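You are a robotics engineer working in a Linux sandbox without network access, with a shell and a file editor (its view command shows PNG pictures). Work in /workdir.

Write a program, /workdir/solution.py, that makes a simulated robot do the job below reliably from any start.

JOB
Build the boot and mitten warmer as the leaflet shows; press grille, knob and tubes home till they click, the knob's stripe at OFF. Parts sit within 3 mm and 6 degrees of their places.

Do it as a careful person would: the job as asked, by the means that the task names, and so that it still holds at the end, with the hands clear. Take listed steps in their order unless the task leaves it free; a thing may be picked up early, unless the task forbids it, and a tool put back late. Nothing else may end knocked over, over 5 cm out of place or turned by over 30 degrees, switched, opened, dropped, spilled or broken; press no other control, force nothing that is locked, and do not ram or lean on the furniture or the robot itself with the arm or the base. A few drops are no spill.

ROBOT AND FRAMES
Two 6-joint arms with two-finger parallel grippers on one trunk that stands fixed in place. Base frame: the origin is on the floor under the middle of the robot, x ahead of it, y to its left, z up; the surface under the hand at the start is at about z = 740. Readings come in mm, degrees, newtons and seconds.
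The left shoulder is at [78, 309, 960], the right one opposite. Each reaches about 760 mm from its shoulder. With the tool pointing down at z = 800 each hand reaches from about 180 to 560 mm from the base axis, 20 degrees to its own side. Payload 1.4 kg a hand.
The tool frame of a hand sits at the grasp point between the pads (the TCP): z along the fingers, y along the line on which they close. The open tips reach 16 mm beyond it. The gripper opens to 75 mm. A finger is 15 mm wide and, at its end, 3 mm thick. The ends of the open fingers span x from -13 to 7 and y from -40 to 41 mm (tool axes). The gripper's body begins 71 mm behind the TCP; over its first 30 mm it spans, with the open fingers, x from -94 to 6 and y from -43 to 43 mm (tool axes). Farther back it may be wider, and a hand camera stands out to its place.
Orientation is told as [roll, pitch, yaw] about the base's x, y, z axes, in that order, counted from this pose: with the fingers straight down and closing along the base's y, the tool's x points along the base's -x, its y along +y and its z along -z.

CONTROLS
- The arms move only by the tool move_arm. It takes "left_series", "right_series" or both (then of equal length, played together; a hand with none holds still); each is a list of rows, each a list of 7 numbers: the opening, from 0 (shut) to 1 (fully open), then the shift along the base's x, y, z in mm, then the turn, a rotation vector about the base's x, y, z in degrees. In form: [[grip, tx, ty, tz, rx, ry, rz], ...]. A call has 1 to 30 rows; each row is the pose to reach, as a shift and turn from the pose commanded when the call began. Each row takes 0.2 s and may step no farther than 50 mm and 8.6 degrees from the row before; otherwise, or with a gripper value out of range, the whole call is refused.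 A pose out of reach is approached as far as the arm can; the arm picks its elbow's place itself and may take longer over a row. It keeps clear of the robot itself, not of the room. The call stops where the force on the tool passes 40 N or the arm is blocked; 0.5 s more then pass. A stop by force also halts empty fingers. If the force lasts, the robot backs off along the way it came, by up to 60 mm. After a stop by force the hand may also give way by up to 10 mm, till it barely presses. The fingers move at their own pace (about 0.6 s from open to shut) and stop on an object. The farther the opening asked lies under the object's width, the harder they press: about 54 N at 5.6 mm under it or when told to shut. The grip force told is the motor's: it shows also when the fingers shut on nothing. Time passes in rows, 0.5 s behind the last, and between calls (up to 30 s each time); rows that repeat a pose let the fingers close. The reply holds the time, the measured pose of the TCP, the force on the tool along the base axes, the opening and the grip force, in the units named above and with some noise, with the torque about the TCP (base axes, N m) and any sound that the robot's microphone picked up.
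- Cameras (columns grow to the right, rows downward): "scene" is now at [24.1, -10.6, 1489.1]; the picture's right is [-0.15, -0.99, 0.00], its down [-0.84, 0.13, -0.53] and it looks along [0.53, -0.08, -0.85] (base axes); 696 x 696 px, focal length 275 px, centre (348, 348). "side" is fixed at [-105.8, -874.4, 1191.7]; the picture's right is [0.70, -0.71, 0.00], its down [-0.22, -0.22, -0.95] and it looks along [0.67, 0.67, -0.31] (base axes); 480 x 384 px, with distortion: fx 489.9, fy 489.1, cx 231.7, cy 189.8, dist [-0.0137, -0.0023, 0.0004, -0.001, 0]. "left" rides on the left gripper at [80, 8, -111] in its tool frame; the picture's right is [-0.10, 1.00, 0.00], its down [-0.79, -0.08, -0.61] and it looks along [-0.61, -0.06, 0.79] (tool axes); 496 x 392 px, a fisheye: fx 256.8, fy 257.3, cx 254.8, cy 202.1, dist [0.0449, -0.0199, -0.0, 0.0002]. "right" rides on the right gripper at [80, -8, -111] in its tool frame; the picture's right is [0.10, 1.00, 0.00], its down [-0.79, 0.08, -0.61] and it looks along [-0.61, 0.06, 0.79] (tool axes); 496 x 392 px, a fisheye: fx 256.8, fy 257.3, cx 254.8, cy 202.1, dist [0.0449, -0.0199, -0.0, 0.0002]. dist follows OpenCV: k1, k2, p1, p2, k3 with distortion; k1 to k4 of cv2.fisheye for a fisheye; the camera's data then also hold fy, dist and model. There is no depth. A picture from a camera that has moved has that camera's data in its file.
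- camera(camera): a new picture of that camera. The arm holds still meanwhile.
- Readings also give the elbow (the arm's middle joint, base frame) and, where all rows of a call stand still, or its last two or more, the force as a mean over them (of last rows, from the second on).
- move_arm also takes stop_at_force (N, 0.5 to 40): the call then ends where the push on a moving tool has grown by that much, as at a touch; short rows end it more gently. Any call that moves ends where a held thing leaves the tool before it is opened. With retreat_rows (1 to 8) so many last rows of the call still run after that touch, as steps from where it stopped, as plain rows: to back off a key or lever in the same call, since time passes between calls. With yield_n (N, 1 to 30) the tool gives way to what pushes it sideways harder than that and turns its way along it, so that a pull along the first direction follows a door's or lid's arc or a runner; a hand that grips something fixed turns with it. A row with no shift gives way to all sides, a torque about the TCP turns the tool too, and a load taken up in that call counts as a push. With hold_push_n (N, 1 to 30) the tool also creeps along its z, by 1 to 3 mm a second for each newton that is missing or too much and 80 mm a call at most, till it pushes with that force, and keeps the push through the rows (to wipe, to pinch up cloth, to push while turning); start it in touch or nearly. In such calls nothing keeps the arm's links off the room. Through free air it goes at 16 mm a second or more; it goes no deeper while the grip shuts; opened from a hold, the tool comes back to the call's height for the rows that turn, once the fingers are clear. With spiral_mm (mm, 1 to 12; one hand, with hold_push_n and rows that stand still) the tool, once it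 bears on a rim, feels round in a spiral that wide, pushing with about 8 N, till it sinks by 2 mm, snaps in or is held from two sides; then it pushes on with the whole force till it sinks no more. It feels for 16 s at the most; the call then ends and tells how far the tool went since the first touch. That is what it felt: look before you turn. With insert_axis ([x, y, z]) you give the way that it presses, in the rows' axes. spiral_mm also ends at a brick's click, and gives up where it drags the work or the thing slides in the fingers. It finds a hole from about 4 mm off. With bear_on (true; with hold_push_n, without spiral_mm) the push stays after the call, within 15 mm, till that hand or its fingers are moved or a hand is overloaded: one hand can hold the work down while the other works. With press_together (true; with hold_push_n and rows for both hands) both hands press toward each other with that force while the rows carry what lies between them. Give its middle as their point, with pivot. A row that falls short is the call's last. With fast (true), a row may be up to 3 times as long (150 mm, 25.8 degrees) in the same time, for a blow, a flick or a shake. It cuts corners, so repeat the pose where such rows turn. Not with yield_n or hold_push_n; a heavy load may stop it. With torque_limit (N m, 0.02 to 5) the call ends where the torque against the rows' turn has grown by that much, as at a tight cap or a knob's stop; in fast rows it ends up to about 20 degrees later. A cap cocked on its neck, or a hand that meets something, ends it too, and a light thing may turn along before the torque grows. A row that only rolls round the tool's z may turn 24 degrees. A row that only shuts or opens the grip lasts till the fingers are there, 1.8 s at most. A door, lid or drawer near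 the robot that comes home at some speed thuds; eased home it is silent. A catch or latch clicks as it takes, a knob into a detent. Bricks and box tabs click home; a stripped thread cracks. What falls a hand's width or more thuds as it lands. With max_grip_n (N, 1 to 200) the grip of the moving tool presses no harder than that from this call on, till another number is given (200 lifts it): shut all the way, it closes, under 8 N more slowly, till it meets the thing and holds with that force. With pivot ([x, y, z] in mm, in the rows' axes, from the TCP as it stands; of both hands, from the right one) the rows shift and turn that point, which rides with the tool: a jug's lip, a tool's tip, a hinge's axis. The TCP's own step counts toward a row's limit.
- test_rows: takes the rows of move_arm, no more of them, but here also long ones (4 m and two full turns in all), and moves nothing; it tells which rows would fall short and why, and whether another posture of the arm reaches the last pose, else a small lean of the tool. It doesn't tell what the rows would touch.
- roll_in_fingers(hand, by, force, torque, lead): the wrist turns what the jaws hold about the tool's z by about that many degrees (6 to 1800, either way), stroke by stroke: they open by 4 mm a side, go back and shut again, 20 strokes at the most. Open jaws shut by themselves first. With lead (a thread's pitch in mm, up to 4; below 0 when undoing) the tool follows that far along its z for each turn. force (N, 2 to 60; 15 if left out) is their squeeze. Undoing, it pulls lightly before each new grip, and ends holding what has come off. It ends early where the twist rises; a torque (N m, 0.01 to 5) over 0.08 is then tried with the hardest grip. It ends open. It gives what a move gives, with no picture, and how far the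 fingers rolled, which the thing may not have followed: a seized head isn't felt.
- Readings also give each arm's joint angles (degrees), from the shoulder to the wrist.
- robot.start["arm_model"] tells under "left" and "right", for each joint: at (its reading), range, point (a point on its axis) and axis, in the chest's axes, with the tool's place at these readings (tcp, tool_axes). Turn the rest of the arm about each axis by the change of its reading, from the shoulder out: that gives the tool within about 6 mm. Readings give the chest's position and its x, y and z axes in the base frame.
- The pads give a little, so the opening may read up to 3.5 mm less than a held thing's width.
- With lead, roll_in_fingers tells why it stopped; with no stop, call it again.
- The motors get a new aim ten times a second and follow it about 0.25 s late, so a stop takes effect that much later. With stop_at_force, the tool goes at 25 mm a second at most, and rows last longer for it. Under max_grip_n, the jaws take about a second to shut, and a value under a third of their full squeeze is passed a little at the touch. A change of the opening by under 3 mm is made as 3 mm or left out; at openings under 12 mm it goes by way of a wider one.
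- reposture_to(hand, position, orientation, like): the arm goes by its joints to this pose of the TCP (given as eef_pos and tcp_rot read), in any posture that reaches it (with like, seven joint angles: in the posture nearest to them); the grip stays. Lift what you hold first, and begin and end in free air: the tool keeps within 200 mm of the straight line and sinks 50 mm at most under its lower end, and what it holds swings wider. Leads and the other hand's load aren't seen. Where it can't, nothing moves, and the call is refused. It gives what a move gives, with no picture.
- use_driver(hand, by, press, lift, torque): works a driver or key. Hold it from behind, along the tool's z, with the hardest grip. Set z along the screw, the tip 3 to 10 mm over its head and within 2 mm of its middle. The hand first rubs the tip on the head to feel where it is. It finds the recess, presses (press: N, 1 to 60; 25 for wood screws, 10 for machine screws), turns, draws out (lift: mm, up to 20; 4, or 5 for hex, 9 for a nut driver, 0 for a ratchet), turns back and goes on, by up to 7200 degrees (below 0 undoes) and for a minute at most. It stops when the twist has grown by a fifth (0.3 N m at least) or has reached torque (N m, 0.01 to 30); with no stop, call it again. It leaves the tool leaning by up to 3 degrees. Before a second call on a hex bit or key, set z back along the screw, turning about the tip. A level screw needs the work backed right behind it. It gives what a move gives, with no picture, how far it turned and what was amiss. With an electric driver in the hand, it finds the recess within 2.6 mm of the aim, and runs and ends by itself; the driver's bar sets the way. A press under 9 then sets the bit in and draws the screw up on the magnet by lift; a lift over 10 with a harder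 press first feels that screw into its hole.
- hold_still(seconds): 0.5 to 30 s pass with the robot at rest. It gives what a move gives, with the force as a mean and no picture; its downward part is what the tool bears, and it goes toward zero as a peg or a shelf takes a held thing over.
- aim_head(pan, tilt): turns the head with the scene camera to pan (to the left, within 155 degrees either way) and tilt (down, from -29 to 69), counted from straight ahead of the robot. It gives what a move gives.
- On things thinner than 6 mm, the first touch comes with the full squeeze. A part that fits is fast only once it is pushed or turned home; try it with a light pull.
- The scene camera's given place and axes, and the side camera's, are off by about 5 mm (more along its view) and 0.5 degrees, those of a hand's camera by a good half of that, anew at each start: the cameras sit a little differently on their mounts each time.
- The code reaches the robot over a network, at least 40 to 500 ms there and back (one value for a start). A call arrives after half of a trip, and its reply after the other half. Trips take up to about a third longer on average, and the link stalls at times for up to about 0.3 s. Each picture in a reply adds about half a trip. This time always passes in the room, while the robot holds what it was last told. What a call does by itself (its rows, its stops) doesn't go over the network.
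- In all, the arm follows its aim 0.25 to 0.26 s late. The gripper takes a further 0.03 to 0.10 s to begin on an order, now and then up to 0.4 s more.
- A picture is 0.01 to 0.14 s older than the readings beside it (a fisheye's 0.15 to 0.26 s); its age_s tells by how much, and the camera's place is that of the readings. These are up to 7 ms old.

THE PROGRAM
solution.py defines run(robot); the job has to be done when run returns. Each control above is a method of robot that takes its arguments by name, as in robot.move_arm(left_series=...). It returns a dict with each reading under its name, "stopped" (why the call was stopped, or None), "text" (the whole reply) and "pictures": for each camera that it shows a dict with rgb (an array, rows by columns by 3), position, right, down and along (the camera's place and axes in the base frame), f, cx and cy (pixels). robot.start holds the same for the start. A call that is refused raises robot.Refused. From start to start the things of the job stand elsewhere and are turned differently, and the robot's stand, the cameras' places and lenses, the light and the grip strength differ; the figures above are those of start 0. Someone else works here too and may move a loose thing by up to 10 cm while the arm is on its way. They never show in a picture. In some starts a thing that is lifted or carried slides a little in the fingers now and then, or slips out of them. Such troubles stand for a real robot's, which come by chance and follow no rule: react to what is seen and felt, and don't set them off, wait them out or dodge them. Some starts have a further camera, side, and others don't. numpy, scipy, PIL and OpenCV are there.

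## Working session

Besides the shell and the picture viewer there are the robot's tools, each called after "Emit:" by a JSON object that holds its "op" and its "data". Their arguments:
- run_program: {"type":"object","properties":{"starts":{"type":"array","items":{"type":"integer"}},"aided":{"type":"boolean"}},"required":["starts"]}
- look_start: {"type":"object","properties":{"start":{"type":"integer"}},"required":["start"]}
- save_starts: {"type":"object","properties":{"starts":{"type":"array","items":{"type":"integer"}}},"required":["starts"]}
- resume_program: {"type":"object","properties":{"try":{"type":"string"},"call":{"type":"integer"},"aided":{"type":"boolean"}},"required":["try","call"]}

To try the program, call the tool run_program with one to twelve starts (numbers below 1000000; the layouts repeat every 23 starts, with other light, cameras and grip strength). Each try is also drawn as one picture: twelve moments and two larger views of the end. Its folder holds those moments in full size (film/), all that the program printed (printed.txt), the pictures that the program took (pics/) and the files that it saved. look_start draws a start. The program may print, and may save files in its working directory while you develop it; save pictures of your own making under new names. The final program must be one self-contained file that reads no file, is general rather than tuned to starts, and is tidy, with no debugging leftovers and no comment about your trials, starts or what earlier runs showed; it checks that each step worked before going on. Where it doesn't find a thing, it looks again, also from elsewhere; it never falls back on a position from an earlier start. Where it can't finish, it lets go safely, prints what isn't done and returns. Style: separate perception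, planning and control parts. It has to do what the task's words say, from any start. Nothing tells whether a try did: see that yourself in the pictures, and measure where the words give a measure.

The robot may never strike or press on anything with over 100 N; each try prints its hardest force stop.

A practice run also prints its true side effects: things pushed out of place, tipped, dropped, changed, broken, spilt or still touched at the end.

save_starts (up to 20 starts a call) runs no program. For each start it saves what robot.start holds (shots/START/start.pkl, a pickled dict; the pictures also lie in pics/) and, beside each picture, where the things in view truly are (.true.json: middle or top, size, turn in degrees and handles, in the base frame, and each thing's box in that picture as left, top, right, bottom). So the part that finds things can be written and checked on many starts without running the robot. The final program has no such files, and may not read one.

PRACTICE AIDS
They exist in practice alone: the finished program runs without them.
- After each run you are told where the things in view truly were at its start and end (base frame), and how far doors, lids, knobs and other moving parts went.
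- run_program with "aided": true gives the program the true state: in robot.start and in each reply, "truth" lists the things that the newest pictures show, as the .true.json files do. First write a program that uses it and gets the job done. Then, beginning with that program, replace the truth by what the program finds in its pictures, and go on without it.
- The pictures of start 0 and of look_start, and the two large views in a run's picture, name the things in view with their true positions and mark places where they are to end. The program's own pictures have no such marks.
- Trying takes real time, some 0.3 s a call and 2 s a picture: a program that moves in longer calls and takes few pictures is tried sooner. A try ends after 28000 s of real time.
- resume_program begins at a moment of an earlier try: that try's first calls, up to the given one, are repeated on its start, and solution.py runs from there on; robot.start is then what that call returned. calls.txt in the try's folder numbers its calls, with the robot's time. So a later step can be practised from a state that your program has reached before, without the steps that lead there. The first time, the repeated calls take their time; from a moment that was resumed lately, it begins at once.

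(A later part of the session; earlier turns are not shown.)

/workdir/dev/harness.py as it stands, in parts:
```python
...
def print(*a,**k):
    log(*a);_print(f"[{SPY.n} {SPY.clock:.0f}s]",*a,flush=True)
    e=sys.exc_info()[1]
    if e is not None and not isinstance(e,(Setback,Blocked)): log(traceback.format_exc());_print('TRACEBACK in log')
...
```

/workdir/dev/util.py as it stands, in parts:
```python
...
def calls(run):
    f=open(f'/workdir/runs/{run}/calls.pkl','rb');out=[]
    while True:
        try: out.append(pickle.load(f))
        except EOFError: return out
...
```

```bash
cd /workdir && ls runs/043_start430/ | head -20; ls runs/043_start430/film; sed -n 365,382p runs/043_start430/calls.txt | cut -c1-200; awk -v a=340 -v b=371 '{n=substr($0,2,4)+0; if(n>=a&&n<=b)print}' runs/043_start430/log.txt | cut -c1-220; cat dev/pic.py; cat dev/util.py
```

```text
calls.pkl
calls.txt
film
film.png
log.txt
pics
printed.txt
solution.py
state1007.pkl
state1048.pkl
state1089.pkl
state109.pkl
state1130.pkl
state1171.pkl
state1212.pkl
state136.pkl
state162.pkl
state186.pkl
state214.pkl
state227.pkl
00_0s.png
01_72s.png
02_168s.png
03_341s.png
04_669s.png
05_941s.png
06_1157s.png
07_1393s.png
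08_1766s.png
09_1994s.png
10_2218s.png
11_2443s.png
365 798.6 s camera
366 802.2 s move_arm
367 803.9 s move_arm
368 805.9 s move_arm
369 807.1 s hold_still
370 807.4 s camera
371 814.2 s move_arm
372 815.5 s hold_still
373 815.8 s camera
374 818.3 s move_arm
375 820.9 s move_arm
376 822.6 s move_arm
377 823.8 s move_arm
378 825.4 s move_arm
379 832.1 s move_arm
380 835.2 s move_arm
381 836.5 s hold_still
382 836.8 s camera
[342   735]  look: left base False  
[342   735]  measure_held: sup 0.81 vis 0.83 moved 0.6mm 0.3d at [-0.3  0.3  9.1] ax 42.1 0.3 ERR [-2.8 -0.6  2.2] tilt est 85 true 95 
[342   735]  fit 
[346   745]   look: left base True sup 0.95 vis 0.36 moved 1.3mm 0.1d surprise 1.5 
[346   745]   measure_held: sup 0.82 vis 0.61 moved 0.7mm 0.3d at [0.1 0.1 9. ] ax 42.2 0.3 ERR [0.5 0.2 2.2] tilt est 1 true 0 
[348   751]   steer: aim [0. 0.] F 3.0 h -1.0 circ 0 -> [ 0.5  2.9 -7.6] w 30.8 
[349   754]   steer: aim [0.5 2.9] F 3.9 h -20.0 circ 0 -> [  1.    1.6 -17.3] w 30.8 
[349   754]   seek: True 
[350   759]   TEXT move_arm None snap
[350   759]   steer: aim [1.  1.6] F 21.0 h -17.3 circ 0 -> [  1.1   1.2 -17.7] w 30.8 
[350   759]   press_home: press: True 
[352   762]   let_go:  
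[354   763]   look: left base True sup 0.93 vis 0.42 moved 0.4mm 0.1d surprise 0.7 
[354   763]   measure_seated: long tube True sup 0.83 vis 0.62 moved 0.9mm 0.0d lean 0.0 ERR [ 0.4 -1.1  0.4] tilt est 0 true 0 
[354   763] supply ======== long tube (real 1101s, 77 pics)
[354   763]  next_move: long tube left cost 21.1 sure True from [774. 231. 758.] lean 49 roll -15 to [360. -60. 756.] lean 48 hold -58 open 44 cpu 8s
[358   780]  look: left base True sup 0.99 vis 0.25 moved 1.1mm 0.7d surprise 2.9 
[358   780]  measure: long tube True sup 0.77 vis 1.00 moved 5.6mm 1.2d [776.6 232.3 756.6] lean 90 ERR [-2.2  0.4  0.6] tilt est 90 true 90 
[358   780]  measure: board True sup 0.83 vis 0.74 moved 0.3mm 0.2d [636.4 252.7 752. ] lean 0  
[358   780]  find_foot 
[358   780]   weigh_ends: -2.0 
[361   784]   look: left base False  
[361   784]   measure: long tube True sup 0.74 vis 1.00 moved 0.5mm 0.3d [777.7 231.4 756.3] lean 90 ERR [-1.1 -0.5  0.3] tilt est 90 true 90 
[361   784]   measure: board None  [636.4 252.7 752. ] lean 0  
[361   784]   weigh_ends: 15.3 
[361   784]  find_foot: odds 17.3 axis [-0.9 -0.5 -0. ] 
[361   784]  next_move: long tube left cost 27.0 sure False from [778. 231. 756.] lean 50 roll -15 to [ 360. -160.  756.] lean 48 hold 62 open 40 cpu 6s
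[365   798]  look: left base False  
[365   798]  measure: long tube True sup 0.82 vis 1.00 moved 0.2mm 0.1d [774.9 231.8 757.8] lean 90 ERR [-3.9 -0.1  1.8] tilt est 90 true 90 
[367   804]  grip: width 30.8 at [-37.2   0.   57.4] ax 41.8 0.0 
[370   807]  look: left base False  
[370   807]  measure_held: sup 0.85 vis 0.73 moved 1.1mm 0.3d at [-38.2  -0.4  57. ] ax 42.1 0.2 ERR [-2.6 -0.   1.7] tilt est 89 true 89 
[370   807]  put_down 
[370   807]   route: left 118 min gap 20 
import sys;sys.path.insert(0,'/workdir/dev')
from util import *
# usage: pic.py cols scale run:n,n ...
ims=[];sc=float(sys.argv[2])
for a in sys.argv[3:]:
    r,ns=a.split(':');C=calls(r)
    for n in map(int,ns.split(',')):
        name,kw,rep=C[n];im=rep['pictures'][kw['camera']]['rgb'][:,:,::-1]
        im=(255*(im/255.)**.8).astype(np.uint8)
        if kw['camera']!='scene': im=im[::-1,::-1]
        im=cv2.resize(im,None,fx=sc,fy=sc,interpolation=cv2.INTER_CUBIC);cv2.putText(im,f'{r} {n}',(3,14),0,.5,(0,255,255));ims.append(im)
tile(ims,int(sys.argv[1]),'/workdir/view/a.png')
import sys,os,pickle,json,glob,time
sys.path.insert(0,'/workdir/dev')
from core import *
np.set_printoptions(precision=2,suppress=True,linewidth=220)
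def truth(i):
    th={}
    for f in glob.glob(f'/workdir/shots/{i}/pics/*.true.json'):
        for t in json.load(open(f))['things']: th[(t['name'],tuple(t['centre']))]=t
    return list(th.values())
def tpose(t):
    T=shift(t['centre'])@turn(2,t['yaw']*DEG)
    return T@turn(0,t["tilt"]*DEG) if t['tilt'] else T
def told(c):
    T=shift(c['position']);T[:3,:3]=Rotation.from_matrix(np.array([c['right'],c['down'],c['along']]).T).as_matrix();return T
def rq(r,side): return np.radians(np.array(r[side+'_joint angles'])[[0,1,3,4,5,6]])
def start(i): return pickle.load(open(f'/workdir/shots/{i}/start.pkl','rb'))
def oldlog(f):
    log=pickle.load(open(f,'rb'));last=None;out=[];prev=None
    for kind,side,p,R,r in log:
        if kind in('move','start'): prev=last;last=r
        else: out.append((side,r['pictures'][side],last,prev))
    return out
def canvas(view,S=2,gamma=.75):
    im=(255*(np.clip(view.rgb,0,255)/255.)**gamma).astype(np.uint8)[:,:,::-1].copy()
    return cv2.resize(im,None,fx=S,fy=S,interpolation=cv2.INTER_CUBIC)
def dots(im,view,P,col,S=2,r=0):
    for u in view.pixels(P):
        if abs(u).max()<3000: cv2.circle(im,tuple(int(v) for v in np.round((u+.5)*S-.5)),r,col,-1)
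def tile(ims,cols,out):
    h=max(i.shape[0] for i in ims);w=max(i.shape[1] for i in ims)
    S=np.zeros((h*((len(ims)+cols-1)//cols),w*cols,3),np.uint8)
    for k,i in enumerate(ims): S[k//cols*h:k//cols*h+i.shape[0],k%cols*w:k%cols*w+i.shape[1]]=i
    cv2.imwrite(out,S)
SH={'fan impeller':IMPELLER,'fan grille':GRILLE,'timer knob':KNOB,'charcoal cartridge':CARTRIDGE,'short air tube':SHORT_TUBE,'long air tube':LONG_TUBE,'mitten nozzle':MITTEN,'boot nozzle':BOOT,'blower base':BASE,'tube board':TUBE_BOARD,'nozzle rack':NOZZLE_RACK}
def tshape(t):
    s=SH[t['name']];T=tpose(t)
    if isinstance(s,Block): T[2,3]=s.top
    return s,T
def calls(run):
    f=open(f'/workdir/runs/{run}/calls.pkl','rb');out=[]
    while True:
        try: out.append(pickle.load(f))
        except EOFError: return out
class Stub:
    def camera(s,camera): return s.reply
    def hold_still(s,seconds): return s.still
def replay(run,until=10**9):
    """yields n, builder, camera name, view for all pictures of a run (base and calibration only)"""
    C=calls(run);r=Stub();r.start=C[0][2];b=Builder(r)
    for n,(name,kw,rep) in enumerate(C[1:until],1):
        if name=='camera':
            r.reply=rep;v=b.eyes.look(kw['camera']);yield n,b,kw['camera'],v
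        else:
            for s in MIRROR:
                if s+'_series' in kw: b.arms[s].read(rep);b.arms[s].command=b.arms[s].q
def crop(v,P,half,S=6):
    u=v.pixels(np.array(P,float));x,y=int(u[0]),int(u[1])
    return lambda im: cv2.copyMakeBorder(im,half*S,half*S,half*S,half*S,0)[y*S:(y+2*half)*S,x*S:(x+2*half)*S][::-1,::-1]
```

```bash
cd /workdir && cat src/h_control.py
```

```text
# ======================================================================================
# Control of one arm
# ======================================================================================

class Blocked(Exception):
    """An arm could not make a move."""


class Arm:
    """Moves one hand.  Poses are true ones, except for `command`, which is as the motors see it."""

    ROWS_A_CALL = 30
    DITHER = np.array([1, 1, -1, 1, 1, 1]) * 0.5 * DEG      # shakes the joints free of friction

    def __init__(self, robot, side, calibration):
        self.robot, self.side, self.calibration = robot, side, calibration
        self.q, self.play, self.bias = None, np.zeros(6), np.zeros(6)
        self.width, self.overstretched = None, False
        self.sounds = []            # of latches, each with the posture in which it was heard
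        self.read(robot.start)
        self.command = self.q.copy()
        self.opening = self.width

    def read(self, reply):
        pose = shift(reply[self.side + "_eef_pos"])
        pose[:3, :3] = Rotation.from_euler("xyz", reply[self.side + "_tcp_rot"], True).as_matrix()
        q = solve_joints(self.side, pose @ POINTING_DOWN)
        if self.q is not None:
            self.play = np.clip(self.play + (q - self.q) / (0.15 * DEG), -1, 1)
        self.q, self.width = q, reply[self.side + "_width"]
        self.overstretched = reply[self.side + "_joint angles"][3] < 20
        self.sounds += [(sound, q) for sound in re.findall("snap|pop", reply.get("heard") or "")]

    def listen(self):
        """The sounds since the last time, each with the place of the hand."""
        sounds, self.sounds = self.sounds, []
        return [(sound, origin(self.calibration.tool(self.side, q))) for sound, q in sounds]

    def tool(self):
        return self.calibration.tool(self.side, self.q - FLEX * (self.command - self.q), self.play)

    def joints_for(self, pose):
        return self.calibration.joints(self.side, pose, self.play)

    def send(self, postures, opening=None):
        """Commands some postures, one a row."""
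        postures = np.clip(drawn_in(np.array(postures), JOINT_LOW[2]), JOINT_LOW, JOINT_HIGH)
        self.opening = self.opening if opening is None else opening
        rows, last = [], self.command
        for q in postures:
            step = difference(forward(self.side, last), forward(self.side, q))
            far, turned = np.linalg.norm(step.reshape(2, 3), axis=1)
            count = int(max(far / 46, turned / (8 * DEG))) + 1
            rows += list(np.linspace(last, q, count + 1)[1:])
            last = q
        for k in range(0, len(rows), self.ROWS_A_CALL):
            q = np.array(rows[k:k + self.ROWS_A_CALL])
            steps = difference(forward(self.side, self.command), forward(self.side, q))
            grip = np.full(len(q), np.clip(self.opening / FULL_OPENING, 0, 1))
            series = np.c_[grip, steps[:, :3], steps[:, 3:] / DEG].tolist()
            reply = self.robot.move_arm(**{self.side + "_series": series})
            self.command = q[-1]
            self.read(reply)
            if reply["stopped"] or "out of reach" in reply["text"] or self.overstretched:
                self.resync()
                raise Blocked(reply["stopped"] or "a pose is out of reach")

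    def resync(self):
        """Makes the robot's commanded pose, which a stop leaves unknown, the present one.

        An elbow that is straight, or has snapped through, is bent and raised on that occasion.
        """
        self.command = self.q
        if self.overstretched:
            self.command = drawn_in(self.q, 75 * DEG) + np.array([0, -14, 0, 14, 0, 0]) * DEG
        self.bias = np.zeros(6)
        pose = forward(self.side, self.command)
        turns = Rotation.from_matrix((pose @ inverse(POINTING_DOWN))[:3, :3]).as_euler("xyz", True)
        with suppress(self.robot.Refused):
            self.read(self.robot.reposture_to(hand=self.side, position=origin(pose).tolist(),
                                              orientation=turns.tolist(),
                                              like=np.insert(self.command / DEG, 2, 0).tolist()))

    def settle(self):
        """Waits until the arm is at rest even in a picture, which lags behind the readings."""
        self.read(self.robot.hold_still(seconds=0.5))

    def set_opening(self, opening):
        self.send([self.command], opening)

    def follow(self, postures, gaps, opening=None):
        """Goes along a planned way, the slower the nearer it comes to things."""
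        tools = forward(self.side, postures)
        steps = difference(tools[:-1], tools[1:])
        far = np.linalg.norm(steps[:, :3], axis=1)
        turned = np.linalg.norm(steps[:, 3:], axis=1)
        pace = np.clip(0.9 * np.minimum(gaps[:-1], gaps[1:]), 12, 44)
        time = np.r_[0, np.cumsum(np.maximum(far / pace, turned / (pace / 44 * 7.8 * DEG)) + 1e-6)]
        moments = np.linspace(0, time[-1], int(time[-1]) + 2)[1:]
        self.bias = np.zeros(6)
        self.send(np.stack([np.interp(moments, time, joint) for joint in postures.T], -1), opening)
        if np.abs(difference(tools[-1], forward(self.side, self.q))[:3]).max() > 25:
            self.resync()
            raise Blocked("the arm fell short of its way")

    def pushing(self, force, point):
        """By how much the command must lead the joints for a point of the tool to exert a force."""
        point = apply(self.tool(), [point])[0]
        return joint_torques(self.side, self.q, force, point) * (1 + FLEX) / STIFFNESS

    def steer(self, stages, point=PINCH, dither=1.0, circling=0.0):
        """Goes straight through stages: a pose, a downward force at a point, a number of rows.

        With `circling`, a level force of that size goes round and round meanwhile.
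        """
        pose, postures = self.tool(), []
        lead = self.command - self.joints_for(pose)
        for next_pose, force, rows in stages:
            shares = np.arange(1, rows + 1) / rows
            next_lead = self.pushing(-force * UP, point) + self.bias
            postures += list(self.joints_for(between(pose, next_pose, shares))
                             + lead + shares[:, None] * (next_lead - lead))
            pose, lead = next_pose, next_lead
        row = np.arange(len(postures))
        fading = np.clip(row[::-1] / 3, 0, 1)[:, None]
        sideways = np.array([self.pushing(np.eye(3)[k], point) for k in (0, 1)])
        round_about = np.c_[np.cos(row * np.pi / 3), np.sin(row * np.pi / 3)] @ sideways
        shaking = (-1.0) ** row[:, None] * self.DITHER
        self.send(postures + fading * (dither * shaking + circling * round_about))

    def hover(self, pose, rows=3):
        """Goes to a pose in free air, and learns by how much the joints fall short there."""
        self.steer([(pose, 0, rows), (pose, 0, 5)])
        self.bias = self.bias + 0.6 * np.clip(self.joints_for(pose) - self.q, -DEG, DEG)

    def relax(self):
        """Takes all force off whatever the hand holds or touches."""
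        self.steer([(self.tool(), 0, 5)], dither=0.6)

    def rise(self, by, along=None):
        """Goes up as far as the joints allow, by default along the pads."""
        tool = self.tool()
        heights = np.linspace(by, 0, 11)
        poses = shift(heights[:, None] * (rising(tool) if along is None else along)) @ tool
        margins = joint_margin(self.joints_for(poses))
        k = np.argmax(margins >= min(margins[-1], 0))
        self.steer([(poses[k], 0, int(heights[k] / 8) + 1)], dither=0)


class Insertion:
    """Feels a held part into its seat.  Offsets are those of its foot from the seat's mouth."""

    HOVER = 7.0
    TOUCH = 3.0                     # N
    RUBS = (1.1, 1.6, 2.2)
    PRESSES = (21.0, 27.0)

    def __init__(self, arm, grasp, goal, seat):
        to_foot = shift(0, 0, -seat.kind.length / 2)
        self.arm, self.goal, self.depth = arm, goal, seat.depth
        self.at_mouth = shift(0, 0, seat.depth) @ goal @ grasp
        self.foot = origin(inverse(grasp) @ to_foot)
        self.mouth = apply(self.at_mouth, [self.foot])[0]
        self.tolerance = min(0.45 * seat.depth, 8)

    def tool_at(self, aside, height):
        return shift(*aside[:2], height) @ self.at_mouth

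    def offset(self):
        return apply(self.arm.tool(), [self.foot])[0] - self.mouth

    def steer(self, aside, stages, **options):
        stages = [(self.tool_at(aside, height), force, rows) for height, force, rows in stages]
        self.arm.steer(stages, self.foot, **options)
        return self.offset()[2]

    def is_in(self, by=None):
        offset = self.offset()
        return -offset[2] > (by or self.depth - self.tolerance) and np.linalg.norm(offset[:2]) < 14

    def seek(self, aside):
        """Sets the part down and rubs it round until it drops in; tells whether it did."""
        self.arm.hover(self.tool_at(aside, self.HOVER))
        rim = 0.0
        height = self.steer(aside, [(-1, 0, 6), (-1, self.TOUCH, 5)])
        for force in (*self.RUBS, None):
            if height < rim - 2.5:
                height = rim = self.sink(-self.depth, 1.3 * self.TOUCH)
            if self.is_in() or force is None or np.linalg.norm(self.offset()[:2] - aside[:2]) > 7:
                break
            rim = height if abs(height - rim) > 2.5 else rim
            height = self.steer(aside, [(rim - 1, self.TOUCH, 14)], dither=0, circling=force)
        return self.is_in()

    def mount(self, aside):
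        """Lowers a nozzle into its tube; tells whether it has entered.

        A small sideways push unlatches a tube, so the nozzle is neither rubbed round nor
        pushed to the bottom, but is left to sink the rest of the way by its weight.
        """
        self.arm.hover(self.tool_at(aside, self.HOVER))
        self.steer(aside, [(-4.5, 0, 6), (-4.5, 0, 5)])
        self.sink(4.5 - self.depth, 0)
        return self.is_in(5.5)

    def sink(self, floor, force):
        """Lowers the part from where it has got to."""
        aside = self.offset()
        rows = int(np.clip((aside[2] - floor) / 2, 1, 8))
        return self.steer(aside, [(floor, 0, rows), (floor, force, 7)])

    def withdraw(self):
        here = self.offset()
        self.steer(here, [(here[2], 0, 3), (max(here[2], 0) + SEAT_RISE, 0, 4)], dither=0.5)

    def press(self):
        """Presses and eases off, and again harder if the part has not snapped in."""
        here = self.offset()
        for force in self.PRESSES:
            stages = [(here[2], force, 7), (here[2], force, 3), (here[2], 0, 8)]
            try:
                self.steer(here, stages, dither=0.6)
            except Blocked:
                self.steer(here, [(here[2], 0, 5)], dither=0.6)
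            if self.arm.sounds and self.arm.sounds[-1][0] == "snap":
                break

    def resists_pull(self):
        here = self.offset()
        lifted = self.steer(here, [(here[2], -4, 3), (here[2], -4, 5)]) - here[2]
        self.steer(here, [(here[2], 0, 4), (here[2], self.TOUCH, 3), (here[2], 0, 3)])
        return lifted < 2.5
```

```bash
cd /workdir && cat src/g_planning.py
```

```text
# ======================================================================================
# Planning: how to take a part, where to put it down, and the way there
# ======================================================================================

PARKED = np.array([-55, 0, 92, 78, 90, 0]) * DEG
ARM_ROOM = 25.0         # kept around an arm on its way
LOOK_RISE = 30.0        # how far over a part the hand stops to look at it
SEAT_RISE = 12.0        # how far over the rim of its seat a part stops to be looked at


def rising(tool):
    """The way up from a grasp that leads along the pads."""
    closing = tool[..., :3, 1]
    return unit(UP - closing * closing[..., 2:])


def risen(tool, by):
    return shift(by * rising(tool)) @ tool


def hand_gaps(side, tools, openings, solids, growth=0.03):
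    """Clearances of the hand, whose parts count as larger the farther back they are."""
    centres, radii = hand_balls(side, openings)
    radii = radii + np.clip(-growth * centres[..., 2], 0, 3)
    return clearance(apply(tools, centres), radii, solids, 20.0)


class Grasps:
    """The ways in which the hand fits on a kind of part: tool poses in the part's frame.

    Makeshift grasps, with the fingertips or askew, only serve to move it to a better place.
    """

    def __init__(self, kind, makeshift):
        if kind in TUBES:
            rows = [grid(np.arange(-90, 91, 6), kind.holds, 0, 0, 0)]
            skews = [0, -18, 18, -36, 36]
            more = grid(np.r_[-90:-41:12, 42:91:12], kind.holds[::2], 0, skews, [3, 6])
        else:
            spins = np.arange(0, 360, 7.5) if kind is KNOB else 0
            tilts = np.arange(-40, 61, 5) if kind is KNOB else np.r_[-40:40:5, 40:91:2.5]
            rows = [grid(tilts, kind.holds, spins, 0, 0)]
            more = grid(tilts[tilts > 30], kind.holds[-2:], spins, 0, 5)
        tilt, hold, spin, skew, short = np.concatenate(rows + [more] * makeshift, 1)
        poses = (shift(0, 0, hold) @ turn(0, skew * DEG) @ tool_pose(spin * DEG, tilt * DEG)
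                 @ shift(0, 0, -PINCH[2] - short))
        widths = (kind.width + 26 * np.abs(np.sin(skew * DEG))) / np.cos(skew * DEG)
        openings = widths + 12 - short / 2
        gaps = np.min([hand_gaps(side, poses, openings, kind.solids(np.eye(4)), 0)
                       for side in MIRROR], 0)
        costs = (4 / (gaps.clip(0) + 1) + (0.02 if kind in TUBES else 0.08) * (hold - hold.min())
                 + (short > 0) * (5 + short / 2 + np.abs(skew) / 6))
        flips = turn(0, [0, np.pi] if kind in TUBES else [0])
        self.kind, self.poses = kind, (flips[:, None] @ poses[gaps > 2]).reshape(-1, 4, 4)
        self.openings, self.costs, self.sure = (np.tile(values[gaps > 2], len(flips))
                                                for values in (openings, costs, short == 0))


@dataclass(eq=False)
class Stop:
    """A pose at which a part rests, and what it costs to have a hand on it there."""
    pose: np.ndarray
    seat: Seat = None
    risk: float = 0.0               # of the part's toppling, or rolling into something
    costs: np.ndarray = None        # by hand and grasp
    frames: np.ndarray = None       # the best of the poses that look the same, by hand and grasp
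    checked: bool = False           # against the things around it


@dataclass
class Move:
    """One hand takes a part, seen as lying at `start`, to `goal`."""
    part: Thing
    cost: float
    side: str
    grasp: np.ndarray               # the tool's pose in the part's frame
    opening: float                  # the least with which the fingers pass the part
    sure: bool
    start: np.ndarray
    goal: np.ndarray
    seat: Seat


class GraspPlanner:
    RELAY_AREA = np.array([[280, -560], [680, 560]])
    RELAY_COST = 2.5
    HIGH_COST = 14.0

    def __init__(self, world, calibration):
        self.world, self.calibration = world, calibration
        self.grasps = cache(Grasps)
        self.failures = []          # tool poses at which something went wrong

    @staticmethod
    def alike(kind):
        """The turns of a part that leave it looking the same."""
        return turn(2, np.arange(0, 1 if kind is KNOB else 360, 7.5) * DEG)

    # ---- one hand on one part ----

    def obstacles(self, part):
        return [TABLE] + self.world.solids([part])

    def rate(self, side, tools, openings, sure, seat, solids):
        """The cost of having the hand at each of some poses on a part; inf where it cannot.

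        With a makeshift grasp the hand may roll farther, and may brush against things.
        With no solids given, only the table is minded, and that roughly.
        """
        costs = np.full(len(tools), np.inf)
        rise = seat.depth + SEAT_RISE if seat else LOOK_RISE
        lean, roll = (np.pi - lean_of(tools)) / DEG, np.abs(tools[:, 2, 1])
        k = np.flatnonzero((lean < 78) & (roll < np.where(sure, 0.52, 0.75)))
        k = k[joint_margin(solve_joints(side, tools[k])) > -8]
        q, raised = (self.calibration.joints(side, risen(tools[k], by)) for by in (0, rise))
        margin = np.minimum(joint_margin(q), joint_margin(raised))
        stretch = (48 - np.minimum(q, raised)[:, 2] / DEG).clip(0) / 10
        k, q, margin, stretch = (values[margin > 1] for values in (k, q, margin, stretch))
        openings, slack = (np.broadcast_to(values, len(tools))[k]
                           for values in (openings, np.where(sure, 0, 3)))
        lowest = apply(tools[k], [(7, 0, 16), (-7, 0, 16), (95, 0, -112)])[..., 2].min(1)
        gaps = np.minimum(lowest - TABLE_HEIGHT - (openings / 2 + 3) * roll[k], 20)
        if solids and len(k):
            gaps = clearance(*self.calibration.link_balls(side, q), solids + TRUNK) - 10
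            for height in (seat.recess if seat else 0, rise):
                free = gaps + slack > 1.5
                gaps[free] = np.minimum(gaps[free], hand_gaps(
                    side, risen(tools[k[free]], height), openings[free], solids + BODY_ROOM))
        leaning = ((lean[k] - 10) / 45) ** 2 * (1.0 if seat else 0.3)
        if seat:
            leaning += ((lean[k] - 54).clip(0) / 8) ** 2
        if seat and seat.on:        # seen from straight above, a nozzle hides its tube
            sight = tools[k, 2, :3] @ unit(origin(nominal_camera(side)) - PINCH)
            leaning += 3 * np.exp(-(np.arccos(sight.clip(-1, 1)) / (22 * DEG)) ** 2)
        tightness = np.where(gaps > 1.5, 10 / gaps.clip(1), 10 - 2 * gaps)
        strain = 4 / margin + stretch ** 2 + 4 * roll[k] ** 2
        costs[k] = np.where(gaps + slack > 1.5, tightness + strain + leaning, np.inf)
        for failure in self.failures if len(k) else ():
            apart = difference(failure, tools[k]) / np.repeat([25, 15 * DEG], 3)
            costs[k] += 4 * np.exp(-0.5 * (apart ** 2).sum(1))
        return costs

    def assess(self, grasps, stop, solids):
        frames = stop.pose @ self.alike(grasps.kind)
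        tools = (frames[:, None] @ grasps.poses).reshape(-1, 4, 4)
        openings, sure = np.tile(grasps.openings, len(frames)), np.tile(grasps.sure, len(frames))
        costs = np.array([self.rate(side, tools, openings, sure, stop.seat, solids)
                          for side in MIRROR])
        if solids and not stop.seat:
            k = np.flatnonzero(np.isfinite(costs).any(0))
            eyes = origin(risen(tools[k], LOOK_RISE) @ nominal_camera("left"))
            hidden = np.any([solid.hides(origin(stop.pose), eyes, 0) for solid in solids], 0)
            costs[:, k] += 3 * hidden
        costs = costs.reshape(2, len(frames), -1)
        stop.costs = costs.min(1) + grasps.costs / 2 + stop.risk / 2
        stop.frames, stop.checked = frames[costs.argmin(1)], solids is not None
        if stop.seat:
            stop.costs[:, ~grasps.sure] = np.inf
        return stop

    def widest_opening(self, side, part, tool, least):
        """An opening that leaves the fingers more room around a part, if its neighbours allow."""
        openings = np.minimum(least + np.array([0, 3, 6, 9]), FULL_OPENING)
        gaps = hand_gaps(side, tool, openings, self.obstacles(part))
        return openings[gaps >= min(gaps[0] - 0.5, 4)].max()

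    def place_for(self, side, part, grasp, stops):
        """The best pose for a part, held as it is, at one of some stops; or None."""
        solids, best = self.obstacles(part), (np.inf, None)
        for stop in stops:
            frames = stop.pose @ self.alike(part.shape)
            costs = self.rate(side, frames @ grasp, part.shape.width + 9, False, stop.seat, solids)
            option = costs.min() + stop.risk, frames[costs.argmin()]
            best = min(best, option, key=lambda option: option[0])
        return best[1]

    # ---- sequences of moves ----

    def relay_stops(self, part, as_it_leans=False):
        """Free places on the table where a part can be put down and taken anew."""
        kind = part.shape
        spins = np.arange(0, 360 if kind is KNOB else 1, 45)
        stances = list(kind.standing() @ turn(2, spins * DEG))
        if (kind in TUBES or lean_of(part.pose) > 40 * DEG) and kind.length > 2 * kind.radius:
            stances += list(kind.lying(np.arange(0, 360, 30) * DEG))
        if as_it_leans:
            lowest = apply(part.pose, np.concatenate(kind.hulls))[:, 2].min()
            landed = shift(*-origin(part.pose)[:2], TABLE_HEIGHT - lowest) @ part.pose
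            stances = turn(2, np.arange(0, 360, 30) * DEG) @ landed
        return [stop for stance in stances for stop in self.free_stops(part, stance)]

    def free_stops(self, part, stance):
        """Stops, spread over the table, at which a part in some stance is clear of all else."""
        spots = self.world.spots(self.RELAY_AREA, 20, 40)
        centres, radii = part.shape.balls()
        centres = spots[:, None] + apply(stance, centres)
        room = np.minimum(clearance(centres, radii, self.world.solids([part]), 70.0),
                          (self.world.inset(centres) - radii).min(1) - 25)
        risks = 40 / room.clip(1) - 0.5 + 12 * (part.shape in TUBES) * stance[2, 2]
        chosen = []
        for k in np.argsort(-room + 0.05 * np.linalg.norm(spots - [400, 0, 0], axis=1)):
            if room[k] > 15 and all(np.linalg.norm(spots[k] - spots[j]) > 85 for j in chosen):
                chosen.append(k)
        return [Stop(shift(spots[k]) @ stance, risk=risks[k]) for k in chosen[:14]]

    def seat_stops(self, grasps, seats, solids):
        """Stops at some seats; one that would hamper the filling of another costs more."""
        def ease(stop):
            costs = np.sort(stop.costs.min(0)[grasps.sure].clip(0, 20))
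            return costs[:len(costs) // 2].mean()

        stops = [self.assess(grasps, Stop(self.world.goal(seat), seat), solids) for seat in seats]
        harms = [sum(ease(self.assess(grasps, Stop(other.pose, other.seat),
                                      solids + grasps.kind.solids(stop.pose))) - ease(other)
                     for other in stops if other is not stop) for stop in stops]
        for stop, harm in zip(stops, harms):
            stop.costs += 1.5 * (harm - min(harms))
        return stops

    def cheapest_chain(self, first, relays, ends):
        """The cheapest list of stops from the first to an end, over three relays at most."""
        best, chains = (np.inf, None), [(0.0, [first])]
        for _ in range(4 if relays else 1):
            taking = np.array([cost + chain[-1].costs.ravel() for cost, chain in chains])
            costs, sources, longer = taking.min(0), taking.argmin(0), []
            for stop in ends + relays:
                totals = costs + stop.costs.ravel()
                longer.append((totals.min(), chains[sources[totals.argmin()]][1] + [stop]))
            best = min([best] + longer[:len(ends)], key=lambda option: option[0])
            chains = [(cost + self.RELAY_COST, chain) for cost, chain in longer[len(ends):]]
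        return best

    def chain_move(self, part, seats, grasps):
        """The first move of the best way into one of some seats, or, with none, to a free place."""
        solids = self.obstacles(part)
        first = self.assess(grasps, Stop(part.pose), solids)
        if not np.isfinite(first.costs).any():
            return None
        ends = self.seat_stops(grasps, seats, solids)
        cost, chain = self.cheapest_chain(first, [], ends)
        least = first.costs.min() + min((end.costs.min() for end in ends), default=0)
        if cost > least + self.RELAY_COST + 3:
            places = [self.assess(grasps, stop, None) for stop in self.relay_stops(part)
                      if seats or np.linalg.norm(origin(stop.pose) - origin(part.pose)) > 100]
            relays, ends = (places, ends) if seats else ([], places)
            while True:
                cost, chain = self.cheapest_chain(first, relays, ends)
                unchecked = [stop for stop in chain or () if not stop.checked]
                if not unchecked:
                    break
                self.assess(grasps, unchecked[0], solids)
        return chain and self.move_between(part, cost, grasps, first, chain[1])

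    @staticmethod
    def move_between(part, cost, grasps, first, second):
        hand, k = np.unravel_index((first.costs + second.costs).argmin(), first.costs.shape)
        return Move(part, cost, list(MIRROR)[hand], grasps.poses[k], grasps.openings[k],
                    grasps.sure[k], first.frames[hand, k], second.frames[hand, k], second.seat)

    def next_move(self, parts, seats):
        """The best first move that gets one of some parts nearer to a seat; or None."""
        moves = []
        for makeshift in (False, True):
            if all(move.cost > self.HIGH_COST for move in moves):
                grasps = self.grasps(parts[0].shape, makeshift)
                moves += filter(None, (self.chain_move(part, seats, grasps) for part in parts))
        return min(moves, key=lambda move: move.cost, default=None)

    def clearing_move(self, part):
        """A move that takes the nearest loose neighbour, if it can be had, away from a part."""
        centres, radii = part.shape.balls()

        def gap(other):
            return clearance(apply(part.pose, centres), radii, other.solids(), 99.0)

        others = [other for other in self.world.loose()
                  if other is not part and other.pose is not None and gap(other) < 70]
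        moves = (self.next_move([other], []) for other in sorted(others, key=gap))
        return next(filter(None, moves), None)

    def drawing_stroke(self, side, part):
        """A stroke with which a finger, laid flat on a far part, draws it nearer; or None.

        It is told as the tool's first and last pose, and the part's last.  A squat part is drawn
        along by its far rim; a tube rolls under the finger, and goes half as far as that.
        """
        kind, axis = part.shape, part.pose[:3, 2]
        rolls = kind in TUBES and abs(axis[2]) < 0.1
        slides = kind.length < 2 * kind.radius and axis[2] > 0.9
        outwards = (origin(part.pose) - shoulder(side)) * [1, 1, 0]
        away = (outwards - (outwards @ axis) * axis) * [1, 1, 0]
        if np.linalg.norm(outwards) < 660 or np.linalg.norm(away) < 400 or not (rolls or slides):
            return None
        length, dip, skew, roll = grid(np.arange(14, 45, 5), np.arange(6, 31, 6),
                                       np.arange(-40, 41, 10), [-90, 90])
        if rolls:
            tips = turn(1, dip * DEG) @ shift(length, 0, kind.radius + 3)
        else:
            tips = shift(kind.width / 2, 0, kind.length / 2) @ turn(1, dip * DEG) @ shift(7, 0, 3)
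        starts = (shift(origin(part.pose)) @ turn(2, np.arctan2(away[1], away[0]) + skew * DEG)
                  @ tips @ tool_pose(0, FINGER_LEVEL) @ turn(2, roll * DEG) @ shift(0, 0, -16))
        gains = (length - 6) * np.cos(skew * DEG)
        ways = -gains[:, None] * unit(away)
        ends, arrivals = shift(ways * (1 + rolls)) @ starts, shift(ways) @ part.pose
        tools = np.array([shift(0, 0, LOOK_RISE) @ starts, starts, ends])
        q, solids = self.calibration.joints(side, tools), self.obstacles(part)
        centres, radii = kind.balls()
        gaps = np.min([*hand_gaps(side, tools, 0, solids),
                       *clearance(*self.calibration.link_balls(side, q), solids),
                       clearance(apply(arrivals, centres), radii, self.world.solids([part]))], 0)
        margins = joint_margin(q).min(0)
        merits = gains + dip * (-0.3 if rolls else 0.3) - 60 / gaps.clip(1) - 15 / margins.clip(1)
        k = np.flatnonzero((gaps > 5) & (margins > 1))
        return np.array([starts, ends, arrivals])[:, k[merits[k].argmax()]] if len(k) else None

    def righting_move(self, part):
        """A grasp on a part in its seat, with which to press or turn it; None if there is none."""
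        grasps, goal = self.grasps(part.shape, False), self.world.goal(part.seat)
        first, second = (self.assess(grasps, Stop(pose, part.seat), self.obstacles(part))
                         for pose in (spun_like(goal, part.pose), goal))
        cost = (first.costs + second.costs).min()
        return self.move_between(part, cost, grasps, first, second) if np.isfinite(cost) else None


class PathPlanner:
    def __init__(self, world, calibration):
        self.world, self.calibration = world, calibration
        self.random = np.random.default_rng(0)

    # ---- ways through the air ----

    def arm_gaps(self, side, q, opening, load):
        """Clearances of a whole arm in several postures; the load is a part and its grasp."""
        centres, radii = hand_balls(side, opening)
        solids = [TABLE] + TRUNK + self.world.solids([load[0]] if load else [])
        if load:
            inner, sizes = load[0].shape.balls()
            centres, radii = np.r_[centres, apply(inverse(load[1]), inner)], np.r_[radii, sizes]
        hand = apply(self.calibration.tool(side, q), centres)
        return np.minimum(clearance(hand, radii, solids + BODY_ROOM, 70.0),
                          clearance(*self.calibration.link_balls(side, q), solids, 70.0))

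    @staticmethod
    def travel_of(q0, q1):
        """Roughly how far, in mm, the hand gets between postures."""
        return np.linalg.norm((q1 - q0) * [550, 450, 400, 280, 220, 130], axis=-1)

    def postures_along(self, q0, q1):
        return np.linspace(q0, q1, int(self.travel_of(q0, q1) / 10) + 2)

    def escape(self, side, q, opening, load):
        """Postures along the straight way that best takes the hand from a tight place."""
        tool = self.calibration.tool(side, q)
        back = -tool[:3, 2]
        ways = unit([rising(tool), rising(tool) + back, back, back * [1, 1, 0.2], UP])
        lengths = np.arange(0, 121, 8)
        postures = self.calibration.joints(side, shift(ways[:, None] * lengths[:, None]) @ tool)
        gaps, margins = self.arm_gaps(side, postures, opening, load), joint_margin(postures)
        fine = margins > min(margins[0, 0] - 0.1, 1)
        fine &= gaps > np.maximum.accumulate(gaps, 1) - 1.5
        merits = np.where(np.logical_and.accumulate(fine, 1),
                          np.minimum(gaps, ARM_ROOM) - 0.05 * lengths, -np.inf)
        way, last = np.unravel_index(merits.argmax(), merits.shape)
        return [q] + list(postures[way, 1:last + 1])

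    def route(self, side, start, goal, opening, load=None):
        """Postures along a free way between two, and the clearance at each; or None."""
        out, back = (self.escape(side, q, opening, load) for q in (start, goal))
        ends = np.array([out[-1], back[-1]])
        end_gaps = self.arm_gaps(side, ends, opening, load)

        def is_free(room, q0, q1):
            q = self.postures_along(q0, q1)
            needed = (end_gaps - 1.5 + 0.12 * self.travel_of(q[:, None], ends)).min(1)
            return (self.arm_gaps(side, q, opening, load) > np.minimum(needed, room)).all()

        for room in ARM_ROOM / np.array([1, 2, 4]):
            direct = is_free(room, *ends)
            corners = list(ends) if direct else self.explore(*ends, partial(is_free, room))
            if corners:
                corners = out[:-1] + corners + back[-2::-1]
                q = np.concatenate(list(map(self.postures_along, corners, corners[1:])))
                return q, self.arm_gaps(side, q, opening, load)
        return None

    def explore(self, start, goal, is_free):
        """Grows random trees from both postures until they meet; returns the way's corners."""
        trees = [[[start]], [[goal]]]
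        for attempt in range(300):
            mine, other = trees[attempt % 2], trees[1 - attempt % 2]
            aim = mine[0][0] + self.random.uniform(0, 0.6) * (other[0][0] - mine[0][0])
            aim = aim + self.random.normal([0, -22, 3, 10, 0, 0], [15, 15, 18, 18, 15, 20]) * DEG
            aim = np.clip(aim, JOINT_LOW + 5 * DEG, JOINT_HIGH - 5 * DEG)
            branch = min(mine, key=lambda way: self.travel_of(way[-1], aim))
            share = min(1, self.random.uniform(40, 250) / self.travel_of(branch[-1], aim))
            new = branch[-1] + share * (aim - branch[-1])
            if is_free(branch[-1], new):
                mine.append(branch + [new])
                meeting = min(other, key=lambda way: self.travel_of(way[-1], new))
                if is_free(new, meeting[-1]):
                    way = mine[-1] + meeting[::-1]
                    return self.shortened(way[::-1] if attempt % 2 else way, is_free)
        return None

    @staticmethod
    def shortened(way, is_free):
        corners, k = [way[0]], 0
        while k < len(way) - 1:
            k = next(j for j in range(len(way) - 1, k, -1) if j == k + 1 or is_free(way[k], way[j]))
            corners.append(way[k])
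        return corners

    # ---- places to look from ----

    def viewpoints(self, side, target, distances, room, off_axis=14):
        """Free postures from which the hand's camera has a point in the open half of its view."""
        heading, tilt, roll, distance = grid(np.arange(-140, 141, 20), np.arange(-38, 63, 11),
                                             [-25, 0, 25], distances)
        sight = nominal_camera(side) @ turn(0, off_axis * DEG) @ shift(0, 0, distance)
        tools = turn(2, heading * DEG) @ turn(0, roll * DEG) @ tool_pose(0, tilt * DEG)
        tools = shift(target - origin(tools @ sight)) @ tools
        q = self.calibration.joints(side, tools)
        q = q[joint_margin(q) > 5]
        return q[self.arm_gaps(side, q, FULL_OPENING, None) > room] if len(q) else q

    def viewpoint(self, side, thing, near, unlike=()):
        """A posture, near a given one, with a clear and steep view of a thing; or None.

        It keeps away from the postures in `unlike`, and the hand stays over all loose parts.
        """
        target = origin(thing.pose)
        q = self.viewpoints(side, target, (220, 260, 310, 370), 45)
        q = q[origin(self.calibration.tool(side, q))[:, 2] > TABLE_HEIGHT + 110] if len(q) else q
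        if not len(q):
            return None
        eyes = origin(self.calibration.hand_camera(side, q, 0))
        costs = (0.5 * self.travel_of(q, near) + 400 * (1 - unit(eyes - target)[:, 2])
                 + np.linalg.norm(eyes - target, axis=1))
        for other in unlike:
            costs += 400 * np.exp(-(self.travel_of(q, other) / 150) ** 2)
        points = np.concatenate([solid.corners()[::3] for solid in thing.solids()])
        solids = self.world.solids([thing])
        best = np.argsort(costs)[:40]
        hidden = [np.any([solid.hides(eye, points, -1) for solid in solids], 0).mean()
                  for eye in eyes[best]]
        return q[best[(costs[best] + 500 * np.array(hidden)).argmin()]]

    def side_view(self, side, tube, near, unlike):
        """A posture with a close view of both ends of a tube from the side; or None."""
        target = origin(tube.pose)
        q = np.concatenate([self.viewpoints(side, target, (135, 150, 165, 180, 200, 230), 16, angle)
                            for angle in (14, 27)])
        if not len(q):
            return None
        cameras = self.calibration.hand_camera(side, q, 0)
        way = origin(cameras) - target
        reach = tube.shape.length / 2 + 6
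        ends = apply(inverse(cameras) @ tube.pose, [-reach * UP, reach * UP])
        off_middle = np.abs(np.arctan2(ends[..., 1], ends[..., 2]) / DEG + 20.5).max(1)
        costs = (np.linalg.norm(way, axis=1) + 100 * (1 - unit(way)[:, 2])
                 + 100 * np.abs(unit(way) @ tube.pose[:3, 2]) + 0.05 * self.travel_of(q, near)
                 + 40 * (off_middle - 18).clip(0))
        for other in unlike:
            costs += 100 * np.exp(-(self.travel_of(q, other) / 100) ** 2)
        return q[costs.argmin()]
```

```bash
cd /workdir/dev && python pic.py 2 1.6 043_start430:370,373,382,407 && cat > e50.py <<'E'
from util import *
C=calls('043_start430')
for n in (371,372,374,375):
    name,kw,rep=C[n];print(n,name,rep['text'][:600])
    if 'left_series' in kw: print(np.array(kw['left_series']))
E
python e50.py
```

```text
371 move_arm clock: 814.2
left_eef_pos: [354.5, -91.5, 786.6]
left_tcp_rot: [19.4, -46.2, -102.1]
left_force: [2.5, -0.3, 3.4]
left_torque: [0.1, 0.1, 0.0]
left_width: 30.8
left_gripper_force: 59.9
left_joint angles: [49.2, 37.0, 0.0, 116.5, -19.5, 70.0, -36.0]
left_elbow: [177.1, 165.0, 1171.0]
right_eef_pos: [212.1, -518.5, 1030.2]
right_tcp_rot: [-0.3, -10.1, -55.0]
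right_force: [1.0, -0.1, 0.6]
right_torque: [-0.02, -0.01, -0.02]
right_width: 50.9
right_gripper_force: 0.0
right_joint angles: [-55.0, 0.1, 0.0, 92.1, 77.7, 90.3, 0.1]
right_elbow: [72.0, -317.2, 1224.2]
left joints allow a turn about the 
[[   0.     -8.15  -10.28   20.87    0.86    0.95   -3.36]
 [   0.    -16.    -23.84   61.67    1.75    0.29   -7.68]
 [   0.    -27.33  -36.39  101.97    2.73   -0.5   -12.05]
 [   0.    -42.1   -47.76  141.5     3.82   -1.43  -16.47]
 [   0.    -60.23  -57.8   179.98    5.01   -2.52  -20.93]
 [   0.    -81.64  -66.35  217.11    6.33   -3.76  -25.44]
 [   0.   -106.2   -73.25  252.59    7.76   -5.19  -30.  ]
 [   0.   -124.96  -83.63  272.47    9.97   -6.55  -35.32]
 [   0.   -127.22 -104.1   263.87   13.64   -7.68  -42.05]
 [   0.   -130.43 -124.4   255.58   17.44   -9.13  -48.66]
 [   0.   -134.61 -144.54  247.66   21.36  -10.91  -55.12]
 [   0.   -139.78 -164.52  240.13   25.4   -13.01  -61.4 ]
 [   0.   -145.98 -184.31  233.05   29.56  -15.45  -67.5 ]
 [   0.   -153.27 -203.9   226.43   33.84  -18.24  -73.37]
 [   0.   -161.7  -223.25  220.31   38.24  -21.38  -79.  ]
 [   0.   -171.32 -242.31  214.72   42.76  -24.87  -84.35]
 [   0.   -182.19 -261.01  209.67   47.4   -28.74  -89.38]
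 [   0.   -194.38 -279.27  205.19   52.14  -32.98  -94.05]
 [   0.   -208.45 -296.35  200.58   56.56  -37.29  -98.25]
 [   0.   -238.48 -294.19  177.26   49.    -32.64  -99.55]
 [   0.   -269.95 -289.66  154.72   41.75  -27.55 -100.25]
 [   0.   -299.7  -283.4   134.92   35.44  -22.54 -100.34]
 [   0.   -314.43 -285.53  108.09   33.36  -20.26 -102.96]
 [   0.   -323.35 -290.42   78.9    32.96  -19.34 -106.73]
 [   0.   -333.74 -293.69   49.9    32.41  -18.45 -110.48]
 [   0.   -342.89 -295.09   27.46   31.88  -17.79 -113.41]
 [   0.   -353.24 -295.46    4.57   31.23  -17.13 -116.41]
 [   0.   -358.36 -295.21  -17.68   30.76  -16.73 -118.33]]
372 hold_still clock: 815.5
left_eef_pos: [354.7, -91.5, 786.9]
left_tcp_rot: [19.4, -46.2, -102.1]
left_force: [-1.0, 0.0, 0.6]
left_mean force: [0.3, -0.29, 0.14]
left_torque: [0.04, 0.0, 0.04]
left_width: 30.8
left_gripper_force: 59.9
left_joint angles: [49.2, 36.9, 0.0, 116.5, -19.4, 70.0, -36.0]
left_elbow: [177.1, 165.0, 1171.0]
right_eef_pos: [212.1, -518.5, 1030.2]
right_tcp_rot: [-0.3, -10.1, -55.0]
right_force: [0.3, 0.2, -0.2]
right_mean force: [0.31, -0.11, 0.28]
right_torque: [-0.02, 0.0, -0.04]
right_width: 50.9
right_gripper_force: 0.1
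right_joint angles: [-55.0, 0.1, 0.0, 92.1, 77.7, 90.3, 0.
374 move_arm clock: 818.3
left_eef_pos: [352.5, -92.9, 775.7]
left_tcp_rot: [19.3, -45.6, -102.3]
left_force: [0.3, -0.3, -0.4]
left_torque: [0.03, 0.01, -0.01]
left_width: 30.8
left_gripper_force: 60.1
left_joint angles: [49.7, 38.8, 0.0, 116.4, -20.6, 70.5, -36.2]
left_elbow: [179.9, 158.9, 1166.1]
right_eef_pos: [212.1, -518.5, 1030.2]
right_tcp_rot: [-0.3, -10.1, -55.1]
right_force: [0.9, -0.3, 0.3]
right_torque: [-0.01, 0.02, -0.02]
right_width: 50.9
right_gripper_force: 0.1
right_joint angles: [-55.0, 0.1, 0.0, 92.2, 77.7, 90.3, 0.1]
right_elbow: [72.0, -317.2, 1224.2]
left joints allow a turn about 
[[  0.    -2.78  -2.09  -6.09   0.65   0.43   0.19]
 [  0.     1.92   1.55  -3.19  -0.23  -0.43  -0.17]
 [  0.    -3.34  -2.44 -12.29   0.93   0.44   0.2 ]
 [  0.     1.67   1.35  -6.26  -0.1   -0.42  -0.17]
 [  0.    -3.34  -2.44 -12.29   0.93   0.44   0.2 ]
 [  0.     0.84   0.71  -7.27   0.07  -0.27  -0.11]
 [  0.    -1.66  -1.19 -10.29   0.59   0.16   0.08]
 [  0.    -0.82  -0.56  -9.28   0.42   0.02   0.02]]
375 move_arm clock: 820.9
left_eef_pos: [354.1, -93.9, 767.5]
left_tcp_rot: [19.4, -46.0, -102.3]
left_force: [-2.6, 2.7, 2.1]
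left_torque: [-0.17, -0.08, 0.05]
left_width: 30.8
left_gripper_force: 60.1
left_joint angles: [49.5, 40.5, 0.0, 116.1, -22.5, 70.2, -36.0]
left_elbow: [183.9, 153.9, 1161.0]
right_eef_pos: [212.1, -518.5, 1030.2]
right_tcp_rot: [-0.3, -10.1, -55.0]
right_force: [-0.2, -0.7, 0.7]
right_torque: [-0.04, 0.03, -0.02]
right_width: 50.9
right_gripper_force: 0.1
right_joint angles: [-55.0, 0.1, 0.0, 92.2, 77.7, 90.3, 0.1]
right_elbow: [72.0, -317.2, 1224.2]
left joints allow a turn about
[[  0.    -2.35  -2.07  -4.82   0.46   0.39   0.19]
 [  0.     2.85   1.5   -0.54  -0.63  -0.5   -0.18]
 [  0.    -2.02  -2.46  -8.43   0.35   0.32   0.19]
 [  0.     3.21   1.1   -4.1   -0.74  -0.57  -0.18]
 [  0.    -1.68  -2.85 -12.04   0.23   0.26   0.19]
 [  0.     2.06   2.62  -8.38  -0.35  -0.24  -0.13]
 [  0.    -3.5    1.31 -15.94   0.96   0.83   0.24]
 [  0.    -2.32   4.89 -15.34   0.88   0.78   0.1 ]
 [  0.    -4.53   6.08 -18.78   1.51   1.28   0.22]]
```

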